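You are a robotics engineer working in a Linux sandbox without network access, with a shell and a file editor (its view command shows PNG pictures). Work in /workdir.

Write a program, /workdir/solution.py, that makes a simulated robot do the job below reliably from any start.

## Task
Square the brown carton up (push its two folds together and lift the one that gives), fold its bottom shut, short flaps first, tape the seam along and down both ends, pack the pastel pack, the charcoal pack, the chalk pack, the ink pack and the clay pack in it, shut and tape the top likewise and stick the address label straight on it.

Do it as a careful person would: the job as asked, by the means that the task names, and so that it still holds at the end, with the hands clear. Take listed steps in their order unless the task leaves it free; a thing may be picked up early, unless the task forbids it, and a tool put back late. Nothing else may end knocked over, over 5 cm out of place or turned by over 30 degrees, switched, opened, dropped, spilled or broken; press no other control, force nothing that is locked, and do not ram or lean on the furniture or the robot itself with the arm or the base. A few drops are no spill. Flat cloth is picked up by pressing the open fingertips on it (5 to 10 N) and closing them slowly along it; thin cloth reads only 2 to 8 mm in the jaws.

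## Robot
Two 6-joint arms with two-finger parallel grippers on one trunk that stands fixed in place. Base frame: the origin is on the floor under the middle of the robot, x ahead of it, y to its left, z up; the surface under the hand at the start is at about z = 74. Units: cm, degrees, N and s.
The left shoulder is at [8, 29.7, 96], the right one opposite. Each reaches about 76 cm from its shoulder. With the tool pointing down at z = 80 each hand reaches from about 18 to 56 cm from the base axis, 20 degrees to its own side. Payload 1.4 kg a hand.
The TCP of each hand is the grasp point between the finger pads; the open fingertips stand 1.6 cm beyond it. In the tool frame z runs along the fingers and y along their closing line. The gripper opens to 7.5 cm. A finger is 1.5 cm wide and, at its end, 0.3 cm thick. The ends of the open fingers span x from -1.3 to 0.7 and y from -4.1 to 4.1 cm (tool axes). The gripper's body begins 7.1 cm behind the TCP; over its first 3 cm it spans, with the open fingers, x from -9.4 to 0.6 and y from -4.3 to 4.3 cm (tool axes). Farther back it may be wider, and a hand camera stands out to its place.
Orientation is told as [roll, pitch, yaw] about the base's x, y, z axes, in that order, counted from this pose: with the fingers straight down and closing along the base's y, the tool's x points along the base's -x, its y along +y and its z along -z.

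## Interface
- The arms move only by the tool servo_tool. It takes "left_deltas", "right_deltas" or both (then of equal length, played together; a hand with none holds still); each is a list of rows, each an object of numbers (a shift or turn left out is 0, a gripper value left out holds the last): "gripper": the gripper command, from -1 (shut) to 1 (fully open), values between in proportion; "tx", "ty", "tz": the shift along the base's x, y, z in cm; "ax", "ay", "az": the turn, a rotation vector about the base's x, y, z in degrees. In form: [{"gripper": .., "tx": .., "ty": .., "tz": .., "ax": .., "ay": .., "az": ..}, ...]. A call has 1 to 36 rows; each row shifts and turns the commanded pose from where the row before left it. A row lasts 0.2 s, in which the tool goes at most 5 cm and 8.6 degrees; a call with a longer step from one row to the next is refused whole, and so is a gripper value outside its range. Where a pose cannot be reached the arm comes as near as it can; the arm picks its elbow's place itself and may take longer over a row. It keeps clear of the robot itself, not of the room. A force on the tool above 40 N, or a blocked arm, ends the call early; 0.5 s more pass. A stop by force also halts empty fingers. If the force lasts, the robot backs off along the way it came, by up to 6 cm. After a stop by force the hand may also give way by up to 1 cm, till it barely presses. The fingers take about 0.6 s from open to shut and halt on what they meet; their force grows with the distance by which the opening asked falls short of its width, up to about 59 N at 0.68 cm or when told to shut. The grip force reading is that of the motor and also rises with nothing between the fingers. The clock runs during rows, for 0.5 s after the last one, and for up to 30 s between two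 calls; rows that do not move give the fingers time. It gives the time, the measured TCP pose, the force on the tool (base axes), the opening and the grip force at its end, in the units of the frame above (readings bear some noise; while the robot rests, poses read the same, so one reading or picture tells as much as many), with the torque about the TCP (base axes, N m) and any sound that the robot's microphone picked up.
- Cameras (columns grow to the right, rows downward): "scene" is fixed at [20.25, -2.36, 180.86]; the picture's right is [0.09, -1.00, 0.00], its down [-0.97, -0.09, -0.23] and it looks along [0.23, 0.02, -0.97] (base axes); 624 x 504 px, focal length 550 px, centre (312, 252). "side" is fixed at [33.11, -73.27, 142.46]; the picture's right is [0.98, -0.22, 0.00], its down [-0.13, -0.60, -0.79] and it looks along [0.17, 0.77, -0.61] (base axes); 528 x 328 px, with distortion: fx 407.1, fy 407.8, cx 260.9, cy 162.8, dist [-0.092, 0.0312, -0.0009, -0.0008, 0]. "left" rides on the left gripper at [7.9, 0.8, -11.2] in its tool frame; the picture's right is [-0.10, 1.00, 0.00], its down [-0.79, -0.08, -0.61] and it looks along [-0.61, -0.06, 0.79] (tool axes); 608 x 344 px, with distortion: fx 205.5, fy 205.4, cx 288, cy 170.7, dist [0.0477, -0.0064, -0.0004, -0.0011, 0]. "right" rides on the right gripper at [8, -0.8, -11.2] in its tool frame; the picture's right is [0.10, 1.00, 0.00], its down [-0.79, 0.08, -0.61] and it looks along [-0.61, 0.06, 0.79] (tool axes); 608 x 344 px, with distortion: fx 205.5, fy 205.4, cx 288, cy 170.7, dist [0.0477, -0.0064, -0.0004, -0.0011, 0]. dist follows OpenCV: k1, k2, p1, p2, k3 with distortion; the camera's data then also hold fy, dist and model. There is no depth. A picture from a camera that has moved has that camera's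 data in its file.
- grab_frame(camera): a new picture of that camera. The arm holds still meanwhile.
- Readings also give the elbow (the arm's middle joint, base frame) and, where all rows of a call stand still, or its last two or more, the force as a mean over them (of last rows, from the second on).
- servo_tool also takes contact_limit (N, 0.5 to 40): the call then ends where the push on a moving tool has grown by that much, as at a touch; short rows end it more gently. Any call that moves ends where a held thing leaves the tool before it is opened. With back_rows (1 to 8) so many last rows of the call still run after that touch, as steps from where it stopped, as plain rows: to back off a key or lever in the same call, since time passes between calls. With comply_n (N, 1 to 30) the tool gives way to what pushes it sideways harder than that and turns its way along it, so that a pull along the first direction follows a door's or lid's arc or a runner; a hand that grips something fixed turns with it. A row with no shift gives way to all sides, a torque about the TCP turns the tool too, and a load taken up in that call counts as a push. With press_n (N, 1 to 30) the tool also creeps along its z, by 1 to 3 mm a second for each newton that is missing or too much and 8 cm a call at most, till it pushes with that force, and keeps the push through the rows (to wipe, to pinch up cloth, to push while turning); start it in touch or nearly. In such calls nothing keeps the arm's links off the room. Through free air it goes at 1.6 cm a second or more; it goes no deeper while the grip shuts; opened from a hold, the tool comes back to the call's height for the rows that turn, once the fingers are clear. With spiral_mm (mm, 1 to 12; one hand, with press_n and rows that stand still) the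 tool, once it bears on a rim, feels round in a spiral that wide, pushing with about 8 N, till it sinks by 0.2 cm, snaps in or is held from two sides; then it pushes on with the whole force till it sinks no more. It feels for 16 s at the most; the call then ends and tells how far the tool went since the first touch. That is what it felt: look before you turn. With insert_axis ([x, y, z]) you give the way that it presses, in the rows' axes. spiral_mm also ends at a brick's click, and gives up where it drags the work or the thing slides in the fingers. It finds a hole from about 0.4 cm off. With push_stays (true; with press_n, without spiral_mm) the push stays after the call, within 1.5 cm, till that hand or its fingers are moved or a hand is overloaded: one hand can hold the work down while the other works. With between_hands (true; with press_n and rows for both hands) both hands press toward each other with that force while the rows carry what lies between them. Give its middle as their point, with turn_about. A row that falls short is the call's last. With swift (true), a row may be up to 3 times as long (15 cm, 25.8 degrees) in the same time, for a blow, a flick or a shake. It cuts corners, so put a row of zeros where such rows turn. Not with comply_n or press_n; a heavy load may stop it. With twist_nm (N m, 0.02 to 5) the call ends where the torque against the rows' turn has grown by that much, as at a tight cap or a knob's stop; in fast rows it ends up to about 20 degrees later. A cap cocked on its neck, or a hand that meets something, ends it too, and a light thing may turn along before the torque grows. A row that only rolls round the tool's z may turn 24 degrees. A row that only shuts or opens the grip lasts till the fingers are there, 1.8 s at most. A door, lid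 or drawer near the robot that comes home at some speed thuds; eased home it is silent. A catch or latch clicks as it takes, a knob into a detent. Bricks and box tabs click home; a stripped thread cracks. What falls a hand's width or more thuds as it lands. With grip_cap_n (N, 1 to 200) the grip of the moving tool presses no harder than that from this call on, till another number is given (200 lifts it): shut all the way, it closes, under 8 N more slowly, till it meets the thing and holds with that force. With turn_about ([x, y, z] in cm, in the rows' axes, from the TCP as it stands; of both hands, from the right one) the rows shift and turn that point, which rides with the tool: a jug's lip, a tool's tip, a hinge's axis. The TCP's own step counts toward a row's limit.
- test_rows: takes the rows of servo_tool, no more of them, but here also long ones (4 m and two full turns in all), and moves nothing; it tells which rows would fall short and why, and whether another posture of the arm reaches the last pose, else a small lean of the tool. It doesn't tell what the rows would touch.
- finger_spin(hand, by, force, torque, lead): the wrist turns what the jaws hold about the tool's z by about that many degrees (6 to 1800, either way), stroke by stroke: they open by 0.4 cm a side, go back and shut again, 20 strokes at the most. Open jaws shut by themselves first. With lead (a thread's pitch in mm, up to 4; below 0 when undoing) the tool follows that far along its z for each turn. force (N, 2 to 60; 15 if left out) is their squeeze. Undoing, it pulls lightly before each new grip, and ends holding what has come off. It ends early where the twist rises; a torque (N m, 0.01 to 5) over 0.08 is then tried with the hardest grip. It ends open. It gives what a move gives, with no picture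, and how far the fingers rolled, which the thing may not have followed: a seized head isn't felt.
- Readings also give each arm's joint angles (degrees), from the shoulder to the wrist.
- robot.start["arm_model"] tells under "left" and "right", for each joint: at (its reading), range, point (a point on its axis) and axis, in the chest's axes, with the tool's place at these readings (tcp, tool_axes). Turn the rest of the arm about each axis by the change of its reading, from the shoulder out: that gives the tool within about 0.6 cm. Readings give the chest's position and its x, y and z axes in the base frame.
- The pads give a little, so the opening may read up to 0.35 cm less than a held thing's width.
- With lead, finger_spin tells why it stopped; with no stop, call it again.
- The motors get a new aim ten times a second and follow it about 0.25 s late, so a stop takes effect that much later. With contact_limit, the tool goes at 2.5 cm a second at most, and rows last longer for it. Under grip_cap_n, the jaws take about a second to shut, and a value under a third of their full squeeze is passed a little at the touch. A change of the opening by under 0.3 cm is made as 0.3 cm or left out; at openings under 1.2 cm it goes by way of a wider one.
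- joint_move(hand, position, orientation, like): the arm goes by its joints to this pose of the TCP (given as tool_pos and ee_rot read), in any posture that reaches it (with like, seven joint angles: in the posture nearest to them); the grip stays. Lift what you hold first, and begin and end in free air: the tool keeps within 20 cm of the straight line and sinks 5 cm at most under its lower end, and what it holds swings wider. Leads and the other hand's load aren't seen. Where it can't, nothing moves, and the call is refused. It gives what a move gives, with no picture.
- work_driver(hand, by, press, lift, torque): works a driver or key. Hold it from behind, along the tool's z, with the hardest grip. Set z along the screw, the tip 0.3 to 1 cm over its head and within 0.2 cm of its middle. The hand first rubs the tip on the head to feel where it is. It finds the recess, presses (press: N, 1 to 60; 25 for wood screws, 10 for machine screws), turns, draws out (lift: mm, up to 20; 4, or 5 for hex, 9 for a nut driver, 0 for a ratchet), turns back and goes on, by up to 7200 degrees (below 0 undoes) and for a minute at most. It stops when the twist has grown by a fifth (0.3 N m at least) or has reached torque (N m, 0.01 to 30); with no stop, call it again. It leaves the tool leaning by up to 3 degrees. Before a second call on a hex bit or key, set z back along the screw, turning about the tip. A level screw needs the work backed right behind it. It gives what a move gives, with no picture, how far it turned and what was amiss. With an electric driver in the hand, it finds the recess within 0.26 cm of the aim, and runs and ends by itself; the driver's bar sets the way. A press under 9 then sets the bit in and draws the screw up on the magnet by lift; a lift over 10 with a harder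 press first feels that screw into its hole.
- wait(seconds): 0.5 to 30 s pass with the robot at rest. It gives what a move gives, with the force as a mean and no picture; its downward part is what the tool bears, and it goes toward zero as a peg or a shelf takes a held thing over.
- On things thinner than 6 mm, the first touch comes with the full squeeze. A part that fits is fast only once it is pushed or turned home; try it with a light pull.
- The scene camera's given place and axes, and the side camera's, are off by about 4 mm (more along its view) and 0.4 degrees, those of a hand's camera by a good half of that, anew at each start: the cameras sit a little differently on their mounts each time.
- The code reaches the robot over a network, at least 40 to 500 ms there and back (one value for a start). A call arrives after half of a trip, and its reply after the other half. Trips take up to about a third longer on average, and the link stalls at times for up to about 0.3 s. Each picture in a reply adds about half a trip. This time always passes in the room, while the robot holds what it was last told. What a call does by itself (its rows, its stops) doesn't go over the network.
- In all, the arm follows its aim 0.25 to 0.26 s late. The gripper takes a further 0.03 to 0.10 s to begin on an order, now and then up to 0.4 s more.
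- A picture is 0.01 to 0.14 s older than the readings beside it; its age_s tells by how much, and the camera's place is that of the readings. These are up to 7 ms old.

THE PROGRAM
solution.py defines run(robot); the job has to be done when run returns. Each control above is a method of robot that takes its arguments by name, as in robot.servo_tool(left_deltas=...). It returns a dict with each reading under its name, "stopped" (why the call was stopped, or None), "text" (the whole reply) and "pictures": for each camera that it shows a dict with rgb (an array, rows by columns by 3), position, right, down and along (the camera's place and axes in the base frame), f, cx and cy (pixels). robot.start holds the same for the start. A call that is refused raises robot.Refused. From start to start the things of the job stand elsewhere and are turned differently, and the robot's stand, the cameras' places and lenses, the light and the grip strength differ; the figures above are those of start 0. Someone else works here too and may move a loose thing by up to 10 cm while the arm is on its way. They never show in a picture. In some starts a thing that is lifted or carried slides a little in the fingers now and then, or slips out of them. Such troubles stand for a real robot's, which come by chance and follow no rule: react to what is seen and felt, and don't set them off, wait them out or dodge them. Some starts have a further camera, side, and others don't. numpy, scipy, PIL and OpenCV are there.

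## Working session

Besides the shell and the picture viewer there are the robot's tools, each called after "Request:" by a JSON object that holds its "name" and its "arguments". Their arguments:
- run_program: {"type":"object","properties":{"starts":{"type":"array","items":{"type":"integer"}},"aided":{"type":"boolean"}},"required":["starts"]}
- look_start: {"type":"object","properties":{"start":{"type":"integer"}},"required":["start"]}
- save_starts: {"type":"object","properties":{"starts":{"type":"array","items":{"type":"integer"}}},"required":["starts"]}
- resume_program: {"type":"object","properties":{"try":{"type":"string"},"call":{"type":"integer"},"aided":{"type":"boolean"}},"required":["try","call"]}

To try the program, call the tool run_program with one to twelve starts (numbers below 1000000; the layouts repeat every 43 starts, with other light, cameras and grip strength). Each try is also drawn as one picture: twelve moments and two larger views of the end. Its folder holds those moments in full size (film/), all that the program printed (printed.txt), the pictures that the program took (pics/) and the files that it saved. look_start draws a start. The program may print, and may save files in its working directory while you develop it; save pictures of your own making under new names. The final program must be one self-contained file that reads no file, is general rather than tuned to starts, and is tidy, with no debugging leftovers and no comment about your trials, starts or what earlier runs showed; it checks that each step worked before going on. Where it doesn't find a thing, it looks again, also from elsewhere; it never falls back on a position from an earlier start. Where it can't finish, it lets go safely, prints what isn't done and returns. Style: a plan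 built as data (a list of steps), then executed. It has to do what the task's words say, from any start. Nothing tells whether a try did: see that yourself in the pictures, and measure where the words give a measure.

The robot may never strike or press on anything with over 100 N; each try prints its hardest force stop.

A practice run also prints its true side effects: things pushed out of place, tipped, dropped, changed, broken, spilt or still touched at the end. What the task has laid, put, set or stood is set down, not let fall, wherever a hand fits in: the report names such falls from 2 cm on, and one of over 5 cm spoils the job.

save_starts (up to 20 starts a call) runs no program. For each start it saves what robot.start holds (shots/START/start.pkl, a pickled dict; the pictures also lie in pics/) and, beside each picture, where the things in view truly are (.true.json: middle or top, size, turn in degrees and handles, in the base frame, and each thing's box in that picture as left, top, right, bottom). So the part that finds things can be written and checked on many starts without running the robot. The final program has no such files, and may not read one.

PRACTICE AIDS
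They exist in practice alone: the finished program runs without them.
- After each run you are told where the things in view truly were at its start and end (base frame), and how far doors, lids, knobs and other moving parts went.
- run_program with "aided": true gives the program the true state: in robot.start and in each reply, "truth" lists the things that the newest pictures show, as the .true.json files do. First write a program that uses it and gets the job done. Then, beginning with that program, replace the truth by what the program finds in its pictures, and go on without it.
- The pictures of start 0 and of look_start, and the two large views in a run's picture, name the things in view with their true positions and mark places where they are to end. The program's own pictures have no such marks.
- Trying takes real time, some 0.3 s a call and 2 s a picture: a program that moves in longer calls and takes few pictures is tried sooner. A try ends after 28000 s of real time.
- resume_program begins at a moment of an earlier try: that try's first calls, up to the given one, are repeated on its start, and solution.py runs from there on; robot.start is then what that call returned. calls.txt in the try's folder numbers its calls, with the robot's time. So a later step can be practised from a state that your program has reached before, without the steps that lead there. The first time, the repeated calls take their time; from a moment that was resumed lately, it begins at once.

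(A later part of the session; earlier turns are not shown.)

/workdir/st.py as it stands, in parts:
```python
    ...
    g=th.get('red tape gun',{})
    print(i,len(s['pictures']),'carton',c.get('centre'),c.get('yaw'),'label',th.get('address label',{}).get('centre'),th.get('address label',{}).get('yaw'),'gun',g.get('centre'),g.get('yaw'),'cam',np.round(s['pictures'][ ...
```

View /workdir/v/a.png

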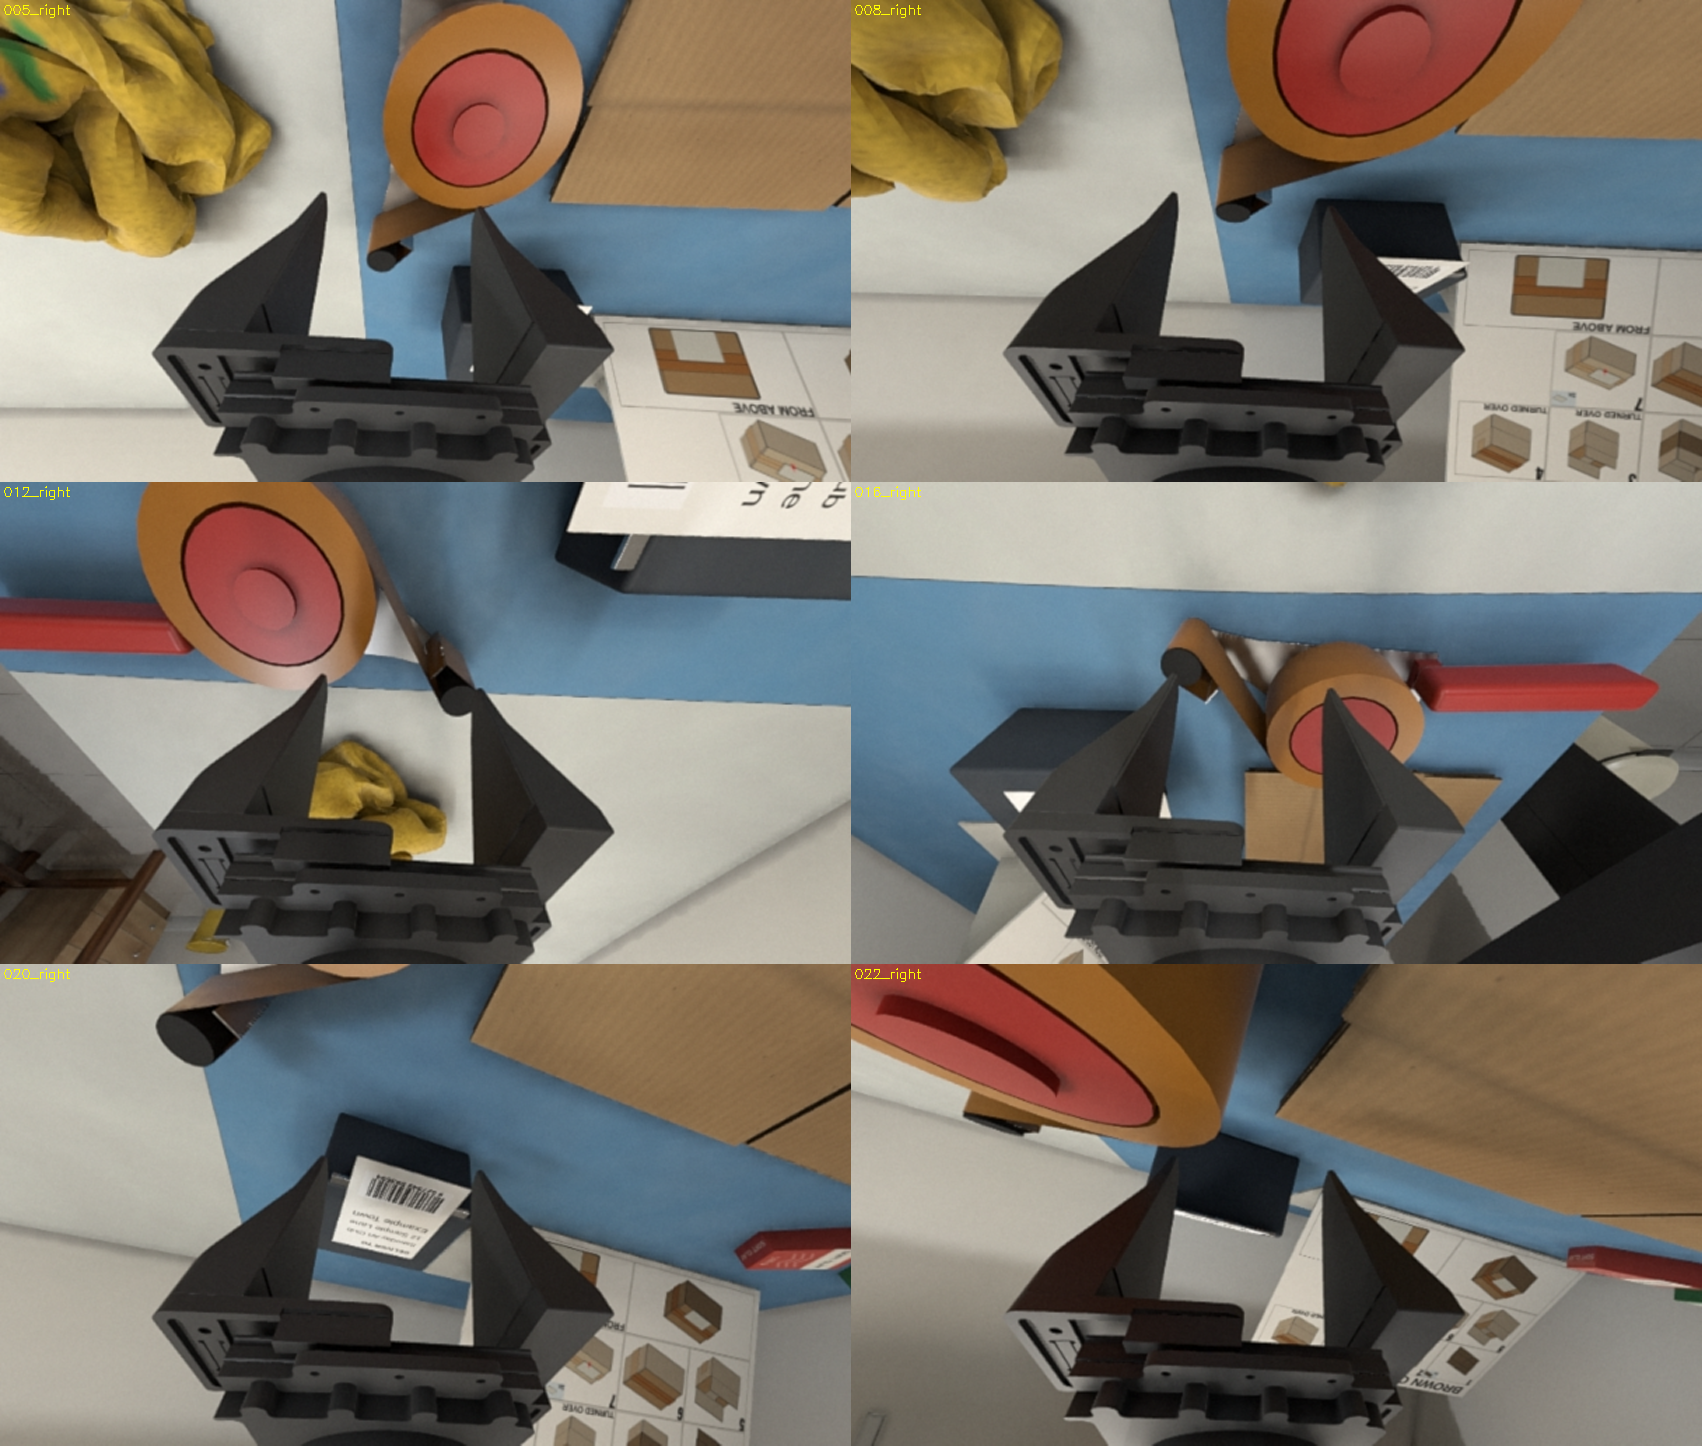

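```bash
cd /workdir; mkdir -p dev; cat > dev/kin.py <<'E'
import numpy as np
from scipy.spatial.transform import Rotation as Rot
R0 = np.diag([-1.,1.,-1.])
def R_of(rpy): return Rot.from_euler('xyz', rpy, degrees=True).as_matrix() @ R0
def rpy_of(R): return Rot.from_matrix(R @ R0).as_euler('xyz', degrees=True)
def rot(axis, deg):
    a=np.asarray(axis,float); a=a/np.linalg.norm(a); t=np.radians(deg)
    K=np.array([[0,-a[2],a[1]],[a[2],0,-a[0]],[-a[1],a[0],0]])
    return np.eye(3)+np.sin(t)*K+(1-np.cos(t))*K@K
def rotvec(R): return Rot.from_matrix(R).as_rotvec(degrees=True)
IDX=[0,1,3,4,5,6]
class Arm:
    def __init__(s, m, chest=(0,0,96)):
        s.q0=np.array(m['at'])[IDX]; s.lim=np.array(m['range'])[IDX]
        s.pt=np.array(m['point'])[IDX]+chest; ax=np.array(m['axis'])[IDX]; s.ax=ax/np.linalg.norm(ax,axis=1)[:,None]
        s.p0=np.array(m['tcp'])+chest
        U,_,V=np.linalg.svd(np.array(m['tool_axes']).T); s.R0=U@V
        s.K=np.array([[[0,-a[2],a[1]],[a[2],0,-a[0]],[-a[1],a[0],0]] for a in s.ax]); s.K2=s.K@s.K
    def fk(s,q,full=False):
        R=np.eye(3); t=np.zeros(3); P=[];A=[]
        th=np.radians(np.asarray(q)-s.q0)
        for i in range(6):
            P.append(R@s.pt[i]+t); A.append(R@s.ax[i])
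            Ri=np.eye(3)+np.sin(th[i])*s.K[i]+(1-np.cos(th[i]))*s.K2[i]
            t=t+R@(s.pt[i]-Ri@s.pt[i]); R=R@Ri
        p=R@s.p0+t; Rt=R@s.R0
        return (p,Rt,np.array(P),np.array(A)) if full else (p,Rt)
    def jac(s,q,point=None):
        p,R,P,A=s.fk(q,True)
        if point is not None: p=point
        return np.vstack([np.cross(A,p-P).T,A.T])
    def ik(s,p,R,q=None,it=40):
        q=np.array(s.q0 if q is None else q,float)
        for _ in range(it):
            pc,Rc,P,A=s.fk(q,True)
            e=np.r_[p-pc,np.radians(rotvec(R@Rc.T))*20]
            if np.abs(e).max()<0.005: break
            J=np.vstack([np.cross(A,pc-P).T,A.T*20])
            d=np.degrees(np.linalg.solve(J.T@J+0.5*np.eye(6),J.T@e))
            d*=min(1,25/np.abs(d).max())
            q=np.clip(q+d,s.lim[:,0],s.lim[:,1])
        return q,np.linalg.norm(e)
E
cat > solution.py <<'E'
import sys; sys.path.insert(0,'/workdir/dev')
from kin import *
import time
np.set_printoptions(precision=2,suppress=True,linewidth=200)
def run(robot):
    st=robot.start
    arm=Arm(st['arm_model']['right'])
    h='right'
    cur=[np.array(st[h+'_tool_pos']), R_of(st[h+'_ee_rot'])]
    def show(tag,r):
        q=np.array(r[h+'_joint angles'])[IDX]
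        qc,e=arm.ik(cur[0],cur[1],q)
        p,R=arm.fk(q)
        print(tag,'t',r['clock'],'dp',np.array(r[h+'_tool_pos'])-cur[0],'dq',q-qc,'q',q,'F',r[h+'_force'],r[h+'_moment'],'fkerr',p-r[h+'_tool_pos'],r['stopped'],[l for l in r['text'].split('\n') if not l.startswith(('left','right_','chest','clock','right joints'))])
    def go(p,rpy,v=3,w=7,hold=0):
        p0,Ra=cur; p=np.array(p,float); Rb=R_of(rpy)
        rv=rotvec(Rb@Ra.T)
        n=int(max(1,np.ceil(np.linalg.norm(p-p0)/v),np.ceil(np.linalg.norm(rv)/w)))
        d=(p-p0)/n; rv=rv/n
        rows=[dict(tx=d[0],ty=d[1],tz=d[2],ax=rv[0],ay=rv[1],az=rv[2]) for _ in range(n)]+[dict(tx=0)]*hold
        r=robot.servo_tool(**{h+'_deltas':rows}); cur[:]=[p,Rb]
        show(f'go {p} {rpy} n={n}',r)
    def wait(s): show('   wait',robot.wait(seconds=s))
    go([40,-25,92],[0,0,0]); wait(1)
    go([40,-25,92],[0,0,0]); go([40,-25,92],[0,0,0])
    for i in range(4): go([40,-25,92-0.3*(i+1)],[0,0,0])
    for i in range(4): go([40,-25,90.8+0.3*(i+1)],[0,0,0])
    for i in range(4): go([40+0.3*(i+1),-25,92],[0,0,0])
    for i in range(4): go([41.2-0.3*(i+1),-25,92],[0,0,0])
    go([40,-25,92],[0,-25,0]); wait(1); wait(1)
    go([40,-25,92],[0,0,0]); wait(1)
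    go([40,-25,92],[0,-25,0],hold=3); wait(1)
    go([40,-25,92],[0,0,0],hold=3); wait(1)
    go([40,-25,92],[0,0,90]); wait(1)
    go([40,-25,92],[0,0,0]); wait(1)
    go([40,-25,92],[25,0,0]); wait(1)
    go([40,-25,92],[0,0,0]); wait(1)
    go([45,-25,100],[0,-90,0],w=5); wait(1)
    go([45,-10,100],[0,-90,0],w=5); wait(1)
    go([45,-25,100],[0,-90,0],w=5); wait(1)
    go([40,-25,92],[0,0,0],w=5); wait(1)
E
```

```text
(no output)
```

Request:
{"name": "run_program", "arguments": {"starts": [4]}}

```text
start 4: the program ran to its end; ended at 86 s after 45 calls; force stops 0; side effects: none; picture: runs/004_start4/film.png
truly, at the start (base frame, cm): brown carton middle [40.5, 5.5, 74.2], turned -90.0 degrees; pastel pack middle [35.9, 23.8, 75.2], turned -16.0 degrees; brown carton inside top [36.0, 5.5, 81.8], turned -90.0 degrees; charcoal pack middle [31.1, 35.8, 75.1], turned -125.0 degrees; chalk pack middle [58.0, 35.6, 75.4], turned -139.0 degrees; ink pack middle [47.5, 28.8, 76.0], turned 31.0 degrees; clay pack middle [60.2, 21.6, 75.2], turned 34.0 degrees; address label middle [64.5, -21.0, 81.5], turned -90.0 degrees; red tape gun middle [42.4, -29.6, 76.9], turned 2.0 degrees; yellow t-shirt middle [48.1, -52.8, 77.2], its own corners (two of the hem, then the upper outer ends) [[48.9, -64.4, 74.2], [51.4, -50.5, 74.1], [43.4, -51.8, 74.1], [50.9, -56.8, 76.3]], the middle of its top edge [47.1, -60.8, 77.8], 20% lying open; brown carton left bottom flap middle [32.0, 9.0, 74.8], turned to 0.0 degrees (shut 90.0, open 0.0); brown carton left wall middle [40.5, 9.0, 74.8], turned to 2.0 degrees (shut 90.0, open 0.0); brown carton left top flap middle [49.0, 9.0, 74.8], turned to 0.0 degrees (shut 90.0, open 0.0); brown carton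 front bottom flap middle [31.6, 5.5, 74.2], turned to 0.0 degrees (shut 90.0, open 0.0); brown carton right bottom flap middle [32.0, -13.0, 74.4], turned to -0.0 degrees (shut 90.0, open 0.0); brown carton front top flap middle [49.4, 5.5, 74.2], turned to 0.0 degrees (shut 90.0, open 0.0)
truly, at the end (base frame, cm): brown carton middle [40.5, 5.5, 74.2], turned -90.0 degrees; pastel pack middle [35.9, 23.8, 75.2], turned -16.0 degrees; brown carton inside top [36.0, 5.5, 81.8], turned -90.0 degrees; charcoal pack middle [31.1, 35.8, 75.1], turned -125.0 degrees; chalk pack middle [58.0, 35.6, 75.4], turned -139.0 degrees; ink pack middle [47.5, 28.8, 76.0], turned 31.0 degrees; clay pack middle [60.2, 21.6, 75.2], turned 34.0 degrees; address label middle [64.5, -21.0, 81.5], turned -90.0 degrees; red tape gun middle [42.4, -29.6, 76.9], turned 2.0 degrees; brown carton right wall middle [40.5, -13.0, 74.4], turned to 2.0 degrees (shut 90.0, open 0.0); brown carton right bottom flap middle [32.0, -13.0, 74.4], turned to -0.0 degrees (shut 90.0, open 0.0); brown carton back wall middle [40.5, -9.5, 75.1], turned to 178.0 degrees (shut 90.0, open 0.0); brown carton back bottom flap middle [31.6, -9.5, 75.1], turned to 0.0 degrees (shut 90.0, open 0.0); brown carton back top flap middle [49.4, -9.5, 75.1], turned to 0.0 degrees (shut 90.0, open 0.0); brown carton left bottom flap middle [32.0, 9.0, 74.8], turned to 0.0 degrees (shut 90.0, open 0.0); brown carton left wall middle [40.5, 9.0, 74.8], turned to 2.0 degrees (shut 90.0, open 0.0)
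truly, parts that move: brown carton left bottom flap turns from 90 (shut) to 0 (open) degrees: 0 at the start, 0 to 0 on the way, 0 at the end; brown carton left wall turns from 90 (shut) to 0 (open) degrees: 2 at the start, 2 to 2 on the way, 2 at the end; brown carton left top flap turns from 90 (shut) to 0 (open) degrees: 0 at the start, 0 to 0 on the way, 0 at the end; brown carton front bottom flap turns from 90 (shut) to 0 (open) degrees: 0 at the start, 0 to 0 on the way, 0 at the end; brown carton right bottom flap turns from 90 (shut) to 0 (open) degrees: -0 at the start, -0 to -0 on the way, -0 at the end; brown carton front top flap turns from 90 (shut) to 0 (open) degrees: 0 at the start, 0 to 0 on the way, 0 at the end; brown carton right wall turns from 90 (shut) to 0 (open) degrees: 2 at the start, 2 to 2 on the way, 2 at the end; brown carton back wall turns from 90 (shut) to 0 (open) degrees: 178 at the start, 178 to 178 on the way, 178 at the end
3.3, -0.3, -1.2] [-0.01, -0.03, 0.07] fkerr [ 0.01 -0.01 -0.01] None []
go [ 40. -25.  92.] [25, 0, 0] n=4 t 58.4 dp [ 0.27 -0.49  0.73] dq [ 0.32 -1.06 -1.02  0.67  2.76  1.43] q [-2.7 25.8 87.5 66.7 67.8 -1.9] F [-0.1, 0.1, 1.2] [-0.02, 0.05, -0.03] fkerr [-0.05  0.03  0.01] None []
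   wait t 60.4 dp [ 0.24 -0.11  0.79] dq [ 0.22 -0.86 -1.02  0.67  1.06  0.53] q [-2.8 26.  87.5 66.7 66.1 -2.8] F [-0.3, -0.3, 0.8] [-0.05, 0.04, -0.02] fkerr [ 0.   -0.02 -0.  ] None []
go [ 40. -25.  92.] [0, 0, 0] n=4 t 62.2 dp [-0.24  0.33 -0.26] dq [-0.42 -0.45  1.27 -0.92 -2.4  -1.52] q [ 7.  26.  86.8 67.1 87.6  5.9] F [-2.1, -0.2, -0.8] [0.03, -0.01, 0.08] fkerr [-0.   -0.03  0.02] None []
   wait t 64.2 dp [-0.29 -0.06 -0.21] dq [-0.22 -0.44  1.15 -0.61 -0.6  -0.62] q [ 7.2 26.  86.7 67.4 89.4  6.8] F [-2.9, -0.6, -1.2] [0.04, -0.03, 0.06] fkerr [0.02 0.02 0.  ] None []
go [ 45. -25. 100.] [0, -90, 0] n=18 t 69.1 dp [0.23 0.03 0.04] dq [-0.31 -0.21 -0.96  1.87 -0.51  0.9 ] q [ 12.3 -10.1 157.  -56.2 102.1   0.9] F [-0.3, -1.3, 0.9] [0.03, 0.08, 0.0] fkerr [-0.    0.02  0.03] None []
   wait t 71.1 dp [0.32 0.01 0.42] dq [-0.4  -0.09 -0.96  0.84 -0.6   0.5 ] q [ 12.2 -10.  157.  -57.2 102.    0.5] F [0.1, 0.7, 1.2] [0.03, 0.02, 0.03] fkerr [-0.   -0.01 -0.  ] None []
go [ 45. -10. 100.] [0, -90, 0] n=5 t 73.1 dp [-0.28 -0.04 -0.58] dq [-0.5  -0.78  1.13  1.05 -2.21  0.8 ] q [ 41.3   5.3 143.9 -57.8 129.6   0.8] F [-2.0, -1.7, 0.7] [-0.02, 0.06, -0.03] fkerr [0.01 0.02 0.02] None []
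   wait t 75.1 dp [-0.26 -0.38 -0.57] dq [-0.4  -0.68  1.03  1.05 -0.61  0.7 ] q [ 41.4   5.4 143.8 -57.8 131.2   0.7] F [-1.4, -1.4, 0.9] [0.01, 0.01, 0.02] fkerr [ 0.   -0.02  0.01] None []
go [ 45. -25. 100.] [0, -90, 0] n=5 t 77.1 dp [ 0.46 -0.46  0.63] dq [ 0.49  0.89 -0.96 -1.23  3.19  0.1 ] q [ 13.1  -9.  157.  -59.3 105.8   0.1] F [1.5, -0.1, 0.1] [0.06, -0.01, 0.04] fkerr [-0.02 -0.   -0.01] None []
   wait t 79.1 dp [0.42 0.03 0.43] dq [ 0.19  0.78 -0.77 -0.92  0.69  0.09] q [ 12.8  -9.1 157.2 -59.  103.3   0.1] F [2.3, 1.9, -1.1] [0.0, -0.05, -0.01] fkerr [-0.03  0.   -0.01] None []
go [ 40. -25.  92.] [0, 0, 0] n=18 t 83.8 dp [ 0.33 -0.07 -0.11] dq [ 0.28 -1.15  1.57 -2.32  0.9  -0.22] q [ 7.7 25.3 87.1 65.7 90.9  7.2] F [-2.8, -0.3, -0.6] [-0.02, -0.03, -0.03] fkerr [-0.02  0.    0.02] None []
   wait t 85.8 dp [-0.24 -0.12  0.05] dq [ 0.28 -1.04  1.25 -0.71  0.8  -0.22] q [ 7.7 25.4 86.8 67.3 90.8  7.2] F [-3.0, -0.6, 0.0] [-0.04, -0.03, -0.03] fkerr [0.01 0.01 0.02] None []
```

```bash
cd /workdir; d=$(ls -d runs/* | tail -1); echo $d; cat $d/printed.txt | sed 's/fkerr.*\] None/None/' | cut -c1-250
```

```text
runs/004_start4
go [ 40. -25.  92.] [0, 0, 0] n=7 t 2.2 dp [-0.57 -0.22  0.36] dq [-0.02 -1.05  0.76  0.68  0.2  -1.12] q [ 7.4 25.4 86.3 68.7 90.2  6.3] F [-2.4, 0.2, -1.7] [-0.05, 0.04, 0.02] None []
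   wait t 4.2 dp [-0.48 -0.04  0.35] dq [ 0.18 -0.85  0.46  0.68  0.2  -0.22] q [ 7.6 25.6 86.  68.7 90.2  7.2] F [-3.7, -0.1, -0.6] [0.01, 0.0, 0.0] None []
go [ 40. -25.  92.] [0, 0, 0] n=1 t 5.5 dp [-0.47 -0.03  0.36] dq [ 0.18 -0.85  0.46  0.68  0.2  -0.22] q [ 7.6 25.6 86.  68.7 90.2  7.2] F [-2.6, -1.6, -1.9] [-0.01, 0.01, 0.02] None []
go [ 40. -25.  92.] [0, 0, 0] n=1 t 6.7 dp [-0.45 -0.03  0.36] dq [ 0.18 -0.85  0.36  0.68  0.2  -0.22] q [ 7.6 25.6 85.9 68.7 90.2  7.2] F [-2.1, -0.9, -1.0] [-0.02, 0.02, 0.02] None []
go [ 40.  -25.   91.7] [0, 0, 0] n=1 t 7.9 dp [-0.35 -0.03  0.64] dq [ 0.18 -0.95 -0.17  1.12  0.2  -0.22] q [ 7.6 25.6 85.9 68.5 90.2  7.2] F [-1.4, -0.2, 0.9] [-0.02, 0.01, 0.01] None []
go [ 40.  -25.   91.4] [0, 0, 0] n=1 t 9.1 dp [-0.06  0.02  0.85] dq [ 0.18 -0.96 -0.7   1.06  0.2  -0.22] q [ 7.6 25.7 85.9 67.8 90.2  7.2] F [-1.4, -0.1, 0.3] [0.01, 0.03, 0.02] None []
go [ 40.  -25.   91.1] [0, 0, 0] n=1 t 10.3 dp [0.19 0.07 0.88] dq [ 0.18 -0.68 -1.12  0.99  0.2  -0.22] q [ 7.6 26.1 86.  67.1 90.2  7.2] F [0.5, -1.3, 1.1] [-0.04, 0.0, 0.0] None []
go [ 40.  -25.   90.8] [0, 0, 0] n=1 t 11.5 dp [0.34 0.08 1.02] dq [ 0.18 -0.7  -1.53  1.03  0.2  -0.12] q [ 7.6 26.2 86.1 66.5 90.2  7.3] F [-0.5, -1.0, 0.8] [-0.01, 0.05, 0.03] None []
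go [ 40.  -25.   91.1] [0, 0, 0] n=1 t 12.9 dp [0.29 0.07 0.58] dq [ 0.08 -0.58 -0.72  0.19  0.2  -0.22] q [ 7.5 26.2 86.4 66.3 90.2  7.2] F [-0.2, -0.7, -0.4] [-0.03, 0.01, -0.01] None []
go [ 40.  -25.   91.4] [0, 0, 0] n=1 t 14.2 dp [0.28 0.03 0.28] dq [ 0.08 -0.46 -0.2  -0.45  0.2  -0.23] q [ 7.5 26.2 86.4 66.3 90.2  7.2] F [-0.7, 0.6, 0.5] [0.0, -0.05, 0.04] None []
go [ 40.  -25.   91.7] [0, 0, 0] n=1 t 15.4 dp [ 0.14 -0.01  0.02] dq [ 0.08 -0.35  0.33 -0.68  0.2  -0.22] q [ 7.5 26.2 86.4 66.7 90.2  7.2] F [-0.8, -0.4, 0.1] [0.0, -0.05, 0.03] None []
go [ 40. -25.  92.] [0, 0, 0] n=1 t 16.5 dp [-0.17 -0.08 -0.21] dq [-0.02 -0.25  0.86 -0.52  0.2  -0.22] q [ 7.4 26.2 86.4 67.5 90.2  7.2] F [-2.1, -0.2, -0.9] [0.02, -0.05, 0.02] None []
go [ 40.3 -25.   92. ] [0, 0, 0] n=1 t 17.7 dp [-0.32 -0.05  0.01] dq [ 0.04 -0.92  1.34 -0.63  0.2  -0.17] q [ 7.4 26.2 85.9 67.7 90.2  7.2] F [-3.6, -0.7, -1.4] [0.02, 0.0, 0.03] None []
go [ 40.6 -25.   92. ] [0, 0, 0] n=1 t 18.9 dp [-0.19 -0.02  0.21] dq [ 0.09 -1.3   1.25 -0.76  0.2  -0.11] q [ 7.4 26.5 84.8 67.9 90.2  7.2] F [-3.0, -0.9, -0.5] [0.02, -0.04, 0.0] None []
go [ 40.9 -25.   92. ] [0, 0, 0] n=1 t 20.2 dp [-0.28  0.    0.19] dq [ 0.15 -1.28  1.37 -0.7   0.2  -0.06] q [ 7.4 27.2 83.9 68.3 90.2  7.2] F [-3.5, -0.9, -0.4] [0.02, -0.04, 0.01] None []
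go [ 41.2 -25.   92. ] [0, 0, 0] n=1 t 21.4 dp [-0.23  0.    0.19] dq [ 0.2  -1.17  1.22 -0.65  0.2  -0.  ] q [ 7.4 28.  82.7 68.7 90.2  7.2] F [-3.6, 0.1, -1.0] [-0.02, -0.05, 0.01] None []
go [ 40.9 -25.   92. ] [0, 0, 0] n=1 t 22.6 dp [ 0.1  -0.02  0.2 ] dq [ 0.05 -0.39  0.1  -0.32  0.2  -0.06] q [ 7.3 28.1 82.6 68.7 90.2  7.2] F [-0.8, 0.0, -0.6] [0.0, -0.04, 0.04] None []
go [ 40.6 -25.   92. ] [0, 0, 0] n=1 t 23.8 dp [ 0.37 -0.02  0.19] dq [-0.01  0.19 -0.82  0.02  0.2  -0.11] q [ 7.3 28.  82.7 68.7 90.2  7.2] F [1.8, 0.1, 1.0] [-0.02, -0.04, -0.01] None []
go [ 40.3 -25.   92. ] [0, 0, 0] n=1 t 25.1 dp [ 0.14 -0.04 -0.21] dq [ 0.04  0.87 -0.74  0.35  0.2  -0.17] q [ 7.4 28.  83.8 68.7 90.2  7.2] F [3.1, 0.7, 1.4] [0.01, -0.01, 0.03] None []
go [ 40. -25.  92.] [0, 0, 0] n=1 t 26.3 dp [ 0.03 -0.04 -0.5 ] dq [-0.02  1.45 -0.84  0.58  0.2  -0.22] q [ 7.4 27.9 84.7 68.6 90.2  7.2] F [2.7, -0.6, 0.8] [-0.01, 0.06, 0.02] None []
go [ 40. -25.  92.] [0, -25, 0] n=4 t 28.2 dp [-0.83 -0.11 -0.41] dq [-0.28  1.19 -1.1   3.13 -0.77 -0.53] q [  8.9   5.4 113.8  39.3  93.1   7.8] F [2.6, -0.9, 1.7] [0.01, 0.01, 0.04] None []
   wait t 30.1 dp [ 0.06 -0.06 -0.29] dq [-0.27  1.09 -0.8   0.73 -0.46 -0.53] q [  8.9   5.3 114.1  36.9  93.4   7.8] F [2.6, -0.2, 0.4] [0.03, 0.02, 0.02] None []
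   wait t 32.2 dp [ 0.04 -0.06 -0.3 ] dq [-0.17  1.09 -0.8   0.73 -0.36 -0.53] q [  9.    5.3 114.1  36.9  93.5   7.8] F [2.5, -1.4, 1.3] [0.01, 0.03, 0.01] None []
go [ 40. -25.  92.] [0, 0, 0] n=4 t 34.2 dp [0.27 0.03 0.01] dq [ 0.38 -1.15  1.37 -2.02  0.8   0.28] q [ 7.8 25.3 86.9 66.  90.8  7.7] F [-3.8, 0.0, -0.7] [-0.04, -0.04, -0.01] None []
   wait t 36.2 dp [-0.18 -0.01  0.15] dq [ 0.28 -0.94  0.95 -0.61  0.7   0.27] q [ 7.7 25.5 86.5 67.4 90.7  7.7] F [-4.0, 0.0, -1.4] [-0.04, -0.03, -0.06] None []
go [ 40. -25.  92.] [0, -25, 0] n=4 t 38.6 dp [ 0.01 -0.06 -0.26] dq [-0.37  0.99 -0.7   0.73 -0.66 -0.53] q [  8.8   5.2 114.2  36.9  93.2   7.8] F [2.7, 0.1, 1.0] [0.01, 0.01, 0.07] None []
   wait t 40.7 dp [ 0.01 -0.05 -0.27] dq [-0.37  0.99 -0.7   0.73 -0.66 -0.53] q [  8.8   5.2 114.2  36.9  93.2   7.8] F [3.1, -0.7, -0.2] [-0.03, 0.05, 0.04] None []
go [ 40. -25.  92.] [0, 0, 0] n=4 t 43.1 dp [-0.31  0.    0.14] dq [ 0.38 -1.14  1.24 -0.5   0.7   0.28] q [ 7.8 25.3 86.8 67.5 90.7  7.7] F [-3.8, 0.7, -0.8] [0.0, -0.03, -0.02] None []
   wait t 45.1 dp [-0.3  -0.01  0.15] dq [ 0.38 -1.04  1.15 -0.5   0.7   0.28] q [ 7.8 25.4 86.7 67.5 90.7  7.7] F [-3.6, 0.2, -1.2] [-0.02, -0.03, -0.05] None []
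go [ 40. -25.  92.] [0, 0, 90] n=13 t 48.9 dp [-0.05 -0.34 -0.46] dq [-0.36  1.05 -0.24  0.08  0.39  1.34] q [ 15.1  19.9  96.   65.   90.4 -73.2] F [3.4, 0.3, 0.5] [-0.05, 0.0, -0.02] None []
   wait t 51.0 dp [-0.01 -0.34 -0.45] dq [-0.36  1.05 -0.24  0.08  0.49  0.74] q [ 15.1  19.9  96.   65.   90.5 -73.8] F [2.2, -0.3, -0.8] [0.04, 0.0, -0.03] None []
go [ 40. -25.  92.] [0, 0, 0] n=13 t 54.5 dp [-0.06 -0.13  0.14] dq [ 0.38 -0.77  0.69 -0.54  0.49 -2.43] q [ 7.8 25.7 86.2 67.5 90.5  5. ] F [-4.0, -1.0, -0.8] [0.01, 0.01, 0.01] None []
   wait t 56.5 dp [-0.07  0.04  0.15] dq [ 0.38 -0.75  0.66 -0.52  0.5  -0.53] q [ 7.8 25.7 86.2 67.5 90.5  6.9] F [-3.3, -0.3, -1.2] [-0.01, -0.03, 0.07] None []
go [ 40. -25.  92.] [25, 0, 0] n=4 t 58.4 dp [ 0.27 -0.49  0.73] dq [ 0.32 -1.06 -1.02  0.67  2.76  1.43] q [-2.7 25.8 87.5 66.7 67.8 -1.9] F [-0.1, 0.1, 1.2] [-0.02, 0.05, -0.03] None []
   wait t 60.4 dp [ 0.24 -0.11  0.79] dq [ 0.22 -0.86 -1.02  0.67  1.06  0.53] q [-2.8 26.  87.5 66.7 66.1 -2.8] F [-0.3, -0.3, 0.8] [-0.05, 0.04, -0.02] None []
go [ 40. -25.  92.] [0, 0, 0] n=4 t 62.2 dp [-0.24  0.33 -0.26] dq [-0.42 -0.45  1.27 -0.92 -2.4  -1.52] q [ 7.  26.  86.8 67.1 87.6  5.9] F [-2.1, -0.2, -0.8] [0.03, -0.01, 0.08] None []
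   wait t 64.2 dp [-0.29 -0.06 -0.21] dq [-0.22 -0.44  1.15 -0.61 -0.6  -0.62] q [ 7.2 26.  86.7 67.4 89.4  6.8] F [-2.9, -0.6, -1.2] [0.04, -0.03, 0.06] None []
go [ 45. -25. 100.] [0, -90, 0] n=18 t 69.1 dp [0.23 0.03 0.04] dq [-0.31 -0.21 -0.96  1.87 -0.51  0.9 ] q [ 12.3 -10.1 157.  -56.2 102.1   0.9] F [-0.3, -1.3, 0.9] [0.03, 0.08, 0.0] None []
   wait t 71.1 dp [0.32 0.01 0.42] dq [-0.4  -0.09 -0.96  0.84 -0.6   0.5 ] q [ 12.2 -10.  157.  -57.2 102.    0.5] F [0.1, 0.7, 1.2] [0.03, 0.02, 0.03] None []
go [ 45. -10. 100.] [0, -90, 0] n=5 t 73.1 dp [-0.28 -0.04 -0.58] dq [-0.5  -0.78  1.13  1.05 -2.21  0.8 ] q [ 41.3   5.3 143.9 -57.8 129.6   0.8] F [-2.0, -1.7, 0.7] [-0.02, 0.06, -0.03] None []
   wait t 75.1 dp [-0.26 -0.38 -0.57] dq [-0.4  -0.68  1.03  1.05 -0.61  0.7 ] q [ 41.4   5.4 143.8 -57.8 131.2   0.7] F [-1.4, -1.4, 0.9] [0.01, 0.01, 0.02] None []
go [ 45. -25. 100.] [0, -90, 0] n=5 t 77.1 dp [ 0.46 -0.46  0.63] dq [ 0.49  0.89 -0.96 -1.23  3.19  0.1 ] q [ 13.1  -9.  157.  -59.3 105.8   0.1] F [1.5, -0.1, 0.1] [0.06, -0.01, 0.04] None []
   wait t 79.1 dp [0.42 0.03 0.43] dq [ 0.19  0.78 -0.77 -0.92  0.69  0.09] q [ 12.8  -9.1 157.2 -59.  103.3   0.1] F [2.3, 1.9, -1.1] [0.0, -0.05, -0.01] None []
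go [ 40. -25.  92.] [0, 0, 0] n=18 t 83.8 dp [ 0.33 -0.07 -0.11] dq [ 0.28 -1.15  1.57 -2.32  0.9  -0.22] q [ 7.7 25.3 87.1 65.7 90.9  7.2] F [-2.8, -0.3, -0.6] [-0.02, -0.03, -0.03] None []
   wait t 85.8 dp [-0.24 -0.12  0.05] dq [ 0.28 -1.04  1.25 -0.71  0.8  -0.22] q [ 7.7 25.4 86.8 67.3 90.8  7.2] F [-3.0, -0.6, 0.0] [-0.04, -0.03, -0.03] None []
```

```bash
cd /workdir; cat > dev/rig.py <<'E'
import pickle, time, os, sys
from kin import *
import cv2
np.set_printoptions(precision=2,suppress=True,linewidth=220)
V=lambda *a: np.array(a,float)
X,Y,Z=np.eye(3)
def frame(z,y=None,x=None):
    z=V(*z); z/=np.linalg.norm(z)
    if y is not None:
        y=V(*y); y=y-z*(y@z); y/=np.linalg.norm(y); x=np.cross(y,z)
    else:
        x=V(*x); x=x-z*(x@z); x/=np.linalg.norm(x); y=np.cross(z,x)
    return np.array([x,y,z]).T
class Rig:
    def __init__(s,robot):
        st=robot.start
        s.robot=robot; s.n=0; s.log=[]; s.truth={}; s.k=0
        s.arm={h:Arm(st['arm_model'][h],V(*st['chest position'])) for h in('left','right')}
        s.r=st; s.cmd={h:s.pose(h) for h in s.arm}; s.verbose=True
        s.note(st)
    def __getstate__(s): return {k:v for k,v in s.__dict__.items() if k!='robot'}
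    def save(s,name):
        pickle.dump(s,open(f'ck_{name}.pkl','wb')); print('CHECKPOINT',name,'call',s.n,'t',s.r['clock'])
    def note(s,r):
        for t in r.get('truth') or []: s.truth[t['name']]=t
    def call(s,name,**kw):
        s.n+=1
        r=getattr(s.robot,name)(**kw)
        if 'clock' in r and 'left_tool_pos' in r: s.r=r
        s.note(r)
        return r
    def pose(s,h): return V(*s.r[h+'_tool_pos']),R_of(s.r[h+'_ee_rot'])
    def q(s,h): return V(*s.r[h+'_joint angles'])[IDX]
    def rec(s,tag):
        s.log.append(dict(tag=tag,n=s.n,cmd=dict(s.cmd),r={k:v for k,v in s.r.items() if k not in('pictures','arm_model')}))
    def show(s,h,tag=''):
        r=s.r; p,R=s.pose(h); qc,e=s.arm[h].ik(*s.cmd[h],s.q(h))
        extra=[l for l in r['text'].split('\n') if not l.startswith(('left_','right_','chest','clock','right joints','left joints','truth'))]
        print(f"[{s.n}] {tag} {h[0]} t{r['clock']} p{np.round(p,1)} e{np.round(p-s.cmd[h][0],1)} dq{np.round(s.q(h)-qc,1)} F{r[h+'_force']} w{r[h+'_width']}",r['stopped'] or '',extra or '','IKERR %.1f'%e if e>0.1 else '')
    def interp(s,a,b,n,about=None):
        rv=rotvec(b[1]@a[1].T); out=[]
        o=np.zeros(3) if about is None else V(*about)
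        pa,pb=a[0]+a[1]@o,b[0]+b[1]@o
        for i in range(1,n+1):
            R=Rot.from_rotvec(rv*i/n,degrees=True).as_matrix()@a[1]
            out.append((pa+(pb-pa)*i/n-R@o,R))
        return out
    def steps(s,h,a,b,v,w):
        qa,_=s.arm[h].ik(*a,s.q(h)); qb,_=s.arm[h].ik(*b,qa)
        return int(max(1,np.ceil(np.linalg.norm(b[0]-a[0])/v),np.ceil(np.linalg.norm(rotvec(b[1]@a[1].T))/w),np.ceil(np.abs(qb-qa).max()/8)))
    def play(s,paths,grip={},hold=0,tag='',**kw):
        n=max(len(p) for p in paths.values())+hold
        paths={h:list(p)+[p[-1]]*(n-len(p)) for h,p in paths.items()}
        for i in range(0,n,36):
            a={}
            for h,P in paths.items():
                rows=[]; c=s.cmd[h]
                for b in P[i:i+36]:
                    d=b[0]-c[0]; rv=rotvec(b[1]@c[1].T); c=b
                    rows.append({k:round(float(x),4) for k,x in zip(('tx','ty','tz','ax','ay','az'),np.r_[d,rv])})
                if h in grip and i==0: rows[0]['gripper']=float(grip[h])
                a[h+'_deltas']=rows; s.cmd[h]=c
            r=s.call('servo_tool',**a,**kw)
            s.rec(tag)
            if s.verbose:
                for h in paths: s.show(h,tag)
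            if r['stopped']:
                for h in paths: s.cmd[h]=s.pose(h)
                return False
        return True
    def go(s,h,p=None,R=None,g=None,v=3,w=7,hold=0,about=None,**kw):
        b=(s.cmd[h][0] if p is None else V(*p), s.cmd[h][1] if R is None else (R_of(R) if np.ndim(R)==1 else R))
        return s.play({h:s.interp(s.cmd[h],b,s.steps(h,s.cmd[h],b,v,w),about)},{h:g} if g is not None else {},hold,**kw)
    def go2(s,L,Rr,gl=None,gr=None,v=3,w=7,hold=0,**kw):
        T={}
        for h,t in(('left',L),('right',Rr)):
            if t is None: t=s.cmd[h]
            T[h]=(V(*t[0]),s.cmd[h][1] if t[1] is None else R_of(t[1]) if np.ndim(t[1])==1 else t[1])
        n=max(s.steps(h,s.cmd[h],T[h],v,w) for h in T)
        g={h:x for h,x in(('left',gl),('right',gr)) if x is not None}
        return s.play({h:s.interp(s.cmd[h],T[h],n) for h in T},g,hold,**kw)
    def by(s,h,d,**kw): return s.go(h,s.cmd[h][0]+V(*d),**kw)
    def settle(s,h,p,R=None,n=2):
        for i in range(n):
            e=V(*p)-s.pose(h)[0]
            if np.linalg.norm(e)<0.2: break
            s.by(h,e,hold=1,tag='settle')
    def wait(s,t):
        s.call('wait',seconds=t); s.rec('wait')
    def pic(s,cam,name=None):
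        r=s.call('grab_frame',camera=cam); P=r['pictures'][cam]
        s.k+=1; name=f'p{s.k:02d}_{name or ""}_{cam}'
        cv2.imwrite(name+'.png',P['rgb'][:,:,::-1])
        pickle.dump(dict(P=P,r={k:v for k,v in s.r.items() if k not in('pictures','arm_model')},truth=r.get('truth'),cmd=dict(s.cmd)),open(name+'.pkl','wb'))
        return P
    def carton(s):
        T=s.truth; c=T.get('brown carton',{})
        print('   CARTON',c.get('centre'),c.get('yaw'),c.get('tilt'),{k.replace('brown carton ','').replace(' flap','').replace('bottom','b').replace('top','t'):t['now'] for k,t in sorted(T.items()) if 'now' in t})
    def done(s): pickle.dump((s.arm,s.log),open('log.pkl','wb'))
def resume(robot,path):
    s=pickle.load(open('/workdir/runs/'+path,'rb')); s.robot=robot; return s
E
cat > solution.py <<'E'
import sys; sys.path.insert(0,'/workdir/dev')
from rig import *
def run(robot):
    g=Rig(robot); h='right'
    g.go(h,[53,-32,88],[0,0,0])
    g.go(h,[53,-34,85],[0,0,90])
    g.go(h,[52,-25,92],[0,0,0]); g.wait(1); g.show(h)
    g.go(h,[58,-5,80],[0,0,0],g=-1)
    g.go(h,[40,-12,80],[0,0,0],hold=2)
    for i in range(8): g.by(h,[0,0,-1],hold=1)
    g.by(h,[0,0,0],hold=1)
    g.by(h,[0,0,-1],hold=1);g.by(h,[0,0,-1],hold=1);g.by(h,[0,0,0],hold=1)
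    g.go(h,[40,-12,80],hold=2)
    g.by(h,[0,0,-8],contact_limit=6)
    g.by(h,[0,0,0],hold=2)
    g.by(h,[0,0,4],hold=2)
    g.go2(([40,14,100],[90,0,0]) and ([40,12,100],[-80,0,0]),([40,-6,96],[0,0,0]),gr=1,hold=2)
    g.pic('left'); g.pic('side')
    g.go(h,R=[0,0,-90],hold=2); g.pic('left')
    g.go(h,g=-1,hold=4); g.pic('left'); g.pic('right')
    g.go(h,R=[0,0,0],hold=2); g.pic('left')
    g.go(h,[40,-10,96],R=[0,0,90],hold=2); g.pic('left')
    g.go(h,g=1,hold=4); g.pic('left')
    g.done()
E
```

```text
(no output)
```

Request:
{"name": "run_program", "arguments": {"starts": [4]}}

```text
start 4: the program ran to its end; ended at 71 s after 36 calls; force stops 0; side effects: none; picture: runs/005_start4/film.png
truly, at the start (base frame, cm): brown carton middle [40.5, 5.5, 74.2], turned -90.0 degrees; pastel pack middle [35.9, 23.8, 75.2], turned -16.0 degrees; brown carton inside top [36.0, 5.5, 81.8], turned -90.0 degrees; charcoal pack middle [31.1, 35.8, 75.1], turned -125.0 degrees; chalk pack middle [58.0, 35.6, 75.4], turned -139.0 degrees; ink pack middle [47.5, 28.8, 76.0], turned 31.0 degrees; clay pack middle [60.2, 21.6, 75.2], turned 34.0 degrees; address label middle [64.5, -21.0, 81.5], turned -90.0 degrees; red tape gun middle [42.4, -29.6, 76.9], turned 2.0 degrees; yellow t-shirt middle [48.1, -52.8, 77.2], its own corners (two of the hem, then the upper outer ends) [[48.9, -64.4, 74.2], [51.4, -50.5, 74.1], [43.4, -51.8, 74.1], [50.9, -56.8, 76.3]], the middle of its top edge [47.1, -60.8, 77.8], 20% lying open; brown carton left bottom flap middle [32.0, 9.0, 74.8], turned to 0.0 degrees (shut 90.0, open 0.0); brown carton left wall middle [40.5, 9.0, 74.8], turned to 2.0 degrees (shut 90.0, open 0.0); brown carton left top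 flap middle [49.0, 9.0, 74.8], turned to 0.0 degrees (shut 90.0, open 0.0); brown carton front bottom flap middle [31.6, 5.5, 74.2], turned to 0.0 degrees (shut 90.0, open 0.0); brown carton right bottom flap middle [32.0, -13.0, 74.4], turned to -0.0 degrees (shut 90.0, open 0.0); brown carton front top flap middle [49.4, 5.5, 74.2], turned to 0.0 degrees (shut 90.0, open 0.0)
truly, at the end (base frame, cm): pastel pack middle [35.9, 23.8, 75.2], turned -16.0 degrees; brown carton inside top [36.0, 5.5, 81.8], turned -90.0 degrees; charcoal pack middle [31.1, 35.8, 75.1], turned -125.0 degrees; chalk pack middle [58.0, 35.6, 75.4], turned -139.0 degrees; ink pack middle [47.5, 28.8, 76.0], turned 31.0 degrees; clay pack middle [60.2, 21.6, 75.2], turned 34.0 degrees; address label middle [64.5, -21.0, 81.5], turned -90.0 degrees; brown carton left wall middle [40.5, 9.0, 74.8], turned to 2.0 degrees (shut 90.0, open 0.0); brown carton left bottom flap middle [32.0, 9.0, 74.8], turned to 0.0 degrees (shut 90.0, open 0.0); brown carton left top flap middle [49.0, 9.0, 74.8], turned to 0.0 degrees (shut 90.0, open 0.0); brown carton front bottom flap middle [31.6, 5.5, 74.2], turned to 0.0 degrees (shut 90.0, open 0.0); brown carton front top flap middle [49.4, 5.5, 74.2], turned to 0.0 degrees (shut 90.0, open 0.0); red tape gun middle [42.3, -29.6, 76.9], turned 2.0 degrees; brown carton back wall middle [40.5, -9.5, 75.1], turned to 178.0 degrees (shut 90.0, open 0.0); brown carton right bottom flap middle [32.0, -13.0, 74.4], turned to -0.0 degrees (shut 90.0, open 0.0); brown carton back bottom flap middle [31.6, -9.5, 75.1], turned to 0.0 degrees (shut 90.0, open 0.0)
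truly, parts that move: brown carton left bottom flap turns from 90 (shut) to 0 (open) degrees: 0 at the start, 0 to 0 on the way, 0 at the end; brown carton left wall turns from 90 (shut) to 0 (open) degrees: 2 at the start, 2 to 2 on the way, 2 at the end; brown carton left top flap turns from 90 (shut) to 0 (open) degrees: 0 at the start, 0 to 0 on the way, 0 at the end; brown carton front bottom flap turns from 90 (shut) to 0 (open) degrees: 0 at the start, 0 to 0 on the way, 0 at the end; brown carton right bottom flap turns from 90 (shut) to 0 (open) degrees: -0 at the start, -0 to -0 on the way, -0 at the end; brown carton front top flap turns from 90 (shut) to 0 (open) degrees: 0 at the start, 0 to 0 on the way, 0 at the end; brown carton right top flap turns from 90 (shut) to 0 (open) degrees: -0 at the start, -0 to -0 on the way, -0 at the end; brown carton back top flap turns from 90 (shut) to 0 (open) degrees: 0 at the start, 0 to 0 on the way, 0 at the end
9  83.3] e[ -5.8 -18.9   9.3] dq[-24.3 -30.9  26.9   2.6   0.2 -41.4] F[0.8, 0.6, 0.7] w0.0   
[13]  r t26.7 p[ 34.2 -30.9  82.3] e[ -5.8 -18.9   9.3] dq[-24.3 -31.1  27.8   1.8   0.2 -41.5] F[1.2, -0.1, 0.4] w0.0   
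[14]  r t28.1 p[ 34.2 -30.9  81.3] e[ -5.8 -18.9   9.3] dq[-24.3 -31.1  28.6   1.    0.2 -41.5] F[0.5, 0.3, 1.3] w0.0   
[15]  r t29.6 p[ 34.2 -30.9  81.3] e[ -5.8 -18.9   9.3] dq[-24.3 -31.1  28.6   0.9   0.2 -41.5] F[-0.7, 0.9, 1.2] w0.0   
[16]  r t31.0 p[ 34.3 -30.9  80.3] e[ -5.7 -18.9   9.3] dq[-24.3 -31.   29.2   0.2   0.2 -41.5] F[0.0, 0.5, 0.3] w0.0   
[17]  r t32.4 p[ 34.2 -30.9  79.9] e[ -5.8 -18.9   9.9] dq[-24.4 -31.9  29.6   1.    0.2 -41.5] F[-1.3, 0.3, 6.9] w0.0   
[18]  r t33.9 p[ 34.2 -30.9  79.9] e[ -5.8 -18.9   9.9] dq[-24.4 -31.8  29.6   1.    0.2 -41.5] F[-1.0, 1.4, 6.6] w0.0   
[19]  r t36.2 p[ 33.4 -30.9  87.9] e[ -6.6 -18.9   7.9] dq[-24.4 -28.4  24.1   4.8   0.1 -41.5] F[0.1, 0.9, -2.1] w0.0   
[20]  r t40.5 p[ 34.2 -30.9  81.3] e[ -5.8 -18.9   9.3] dq[-24.4 -31.   28.3   1.2   0.1 -41.5] F[0.2, 0.6, 1.9] w0.0   
[21]  r t42.1 p[ 34.3 -30.9  81.2] e[ -5.7 -18.9   9.2] dq[-24.4 -31.   28.4   0.9   0.1 -41.5] F[0.3, 0.5, 1.6] w0.0   
[22]  r t43.9 p[ 33.7 -31.   84. ] e[ -6.3 -19.    8. ] dq[-24.4 -28.6  26.4   2.5   0.1 -41.5] F[0.1, 0.0, -1.3] w0.0   
[23]  l t47.4 p[39.5 12.4 99.6] e[-0.5  0.4 -0.5] dq[-0.3 -0.7 -0.3  4.5  3.1 -3.5] F[0.5, 1.2, 0.5] w7.51  ['right hand out of reach, approached as far as the arm can: row 12 (row 12: joint 4 at its end (1 is at the shoulder); short by 1.7 cm and 0.0 degrees)'] 
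[23]  r t47.4 p[ 33.9 -25.5 103.1] e[ -6.1 -19.5   7.1] dq[-21.7 -33.2  33.2  -1.   -0.  -39.3] F[-1.3, -1.4, -2.4] w7.44  ['right hand out of reach, approached as far as the arm can: row 12 (row 12: joint 4 at its end (1 is at the shoulder); short by 1.7 cm and 0.0 degrees)'] IKERR 0.3
[26]  r t53.0 p[ 34.3 -25.1 102.8] e[ -5.7 -19.1   6.8] dq[-28.2 -20.6  11.2   9.5   0.5 -44.9] F[2.8, 0.7, 0.9] w7.44   IKERR 0.7
[28]  r t56.1 p[ 34.1 -25.2 102.8] e[ -5.9 -19.2   6.8] dq[-28.3 -21.1  11.9   9.4   0.5 -44.7] F[2.6, 0.6, 1.1] w0.0   IKERR 0.7
[31]  r t61.7 p[ 33.7 -25.7 103.1] e[ -6.3 -19.7   7.1] dq[-22.  -33.5  33.6  -0.8   0.3 -38. ] F[-1.9, -1.6, -1.4] w0.0   IKERR 0.3
[33]  r t66.5 p[ 34.4 -29.3 103. ] e[ -5.6 -19.3   7. ] dq[-25.6 -32.4  26.4   5.7  -0.5 -42.6] F[3.0, 0.5, 2.9] w0.0   
[35]  r t69.7 p[ 34.4 -29.3 103. ] e[ -5.6 -19.3   7. ] dq[-25.6 -32.4  26.4   5.7  -0.5 -42.7] F[2.1, 0.5, 0.6] w7.51
```

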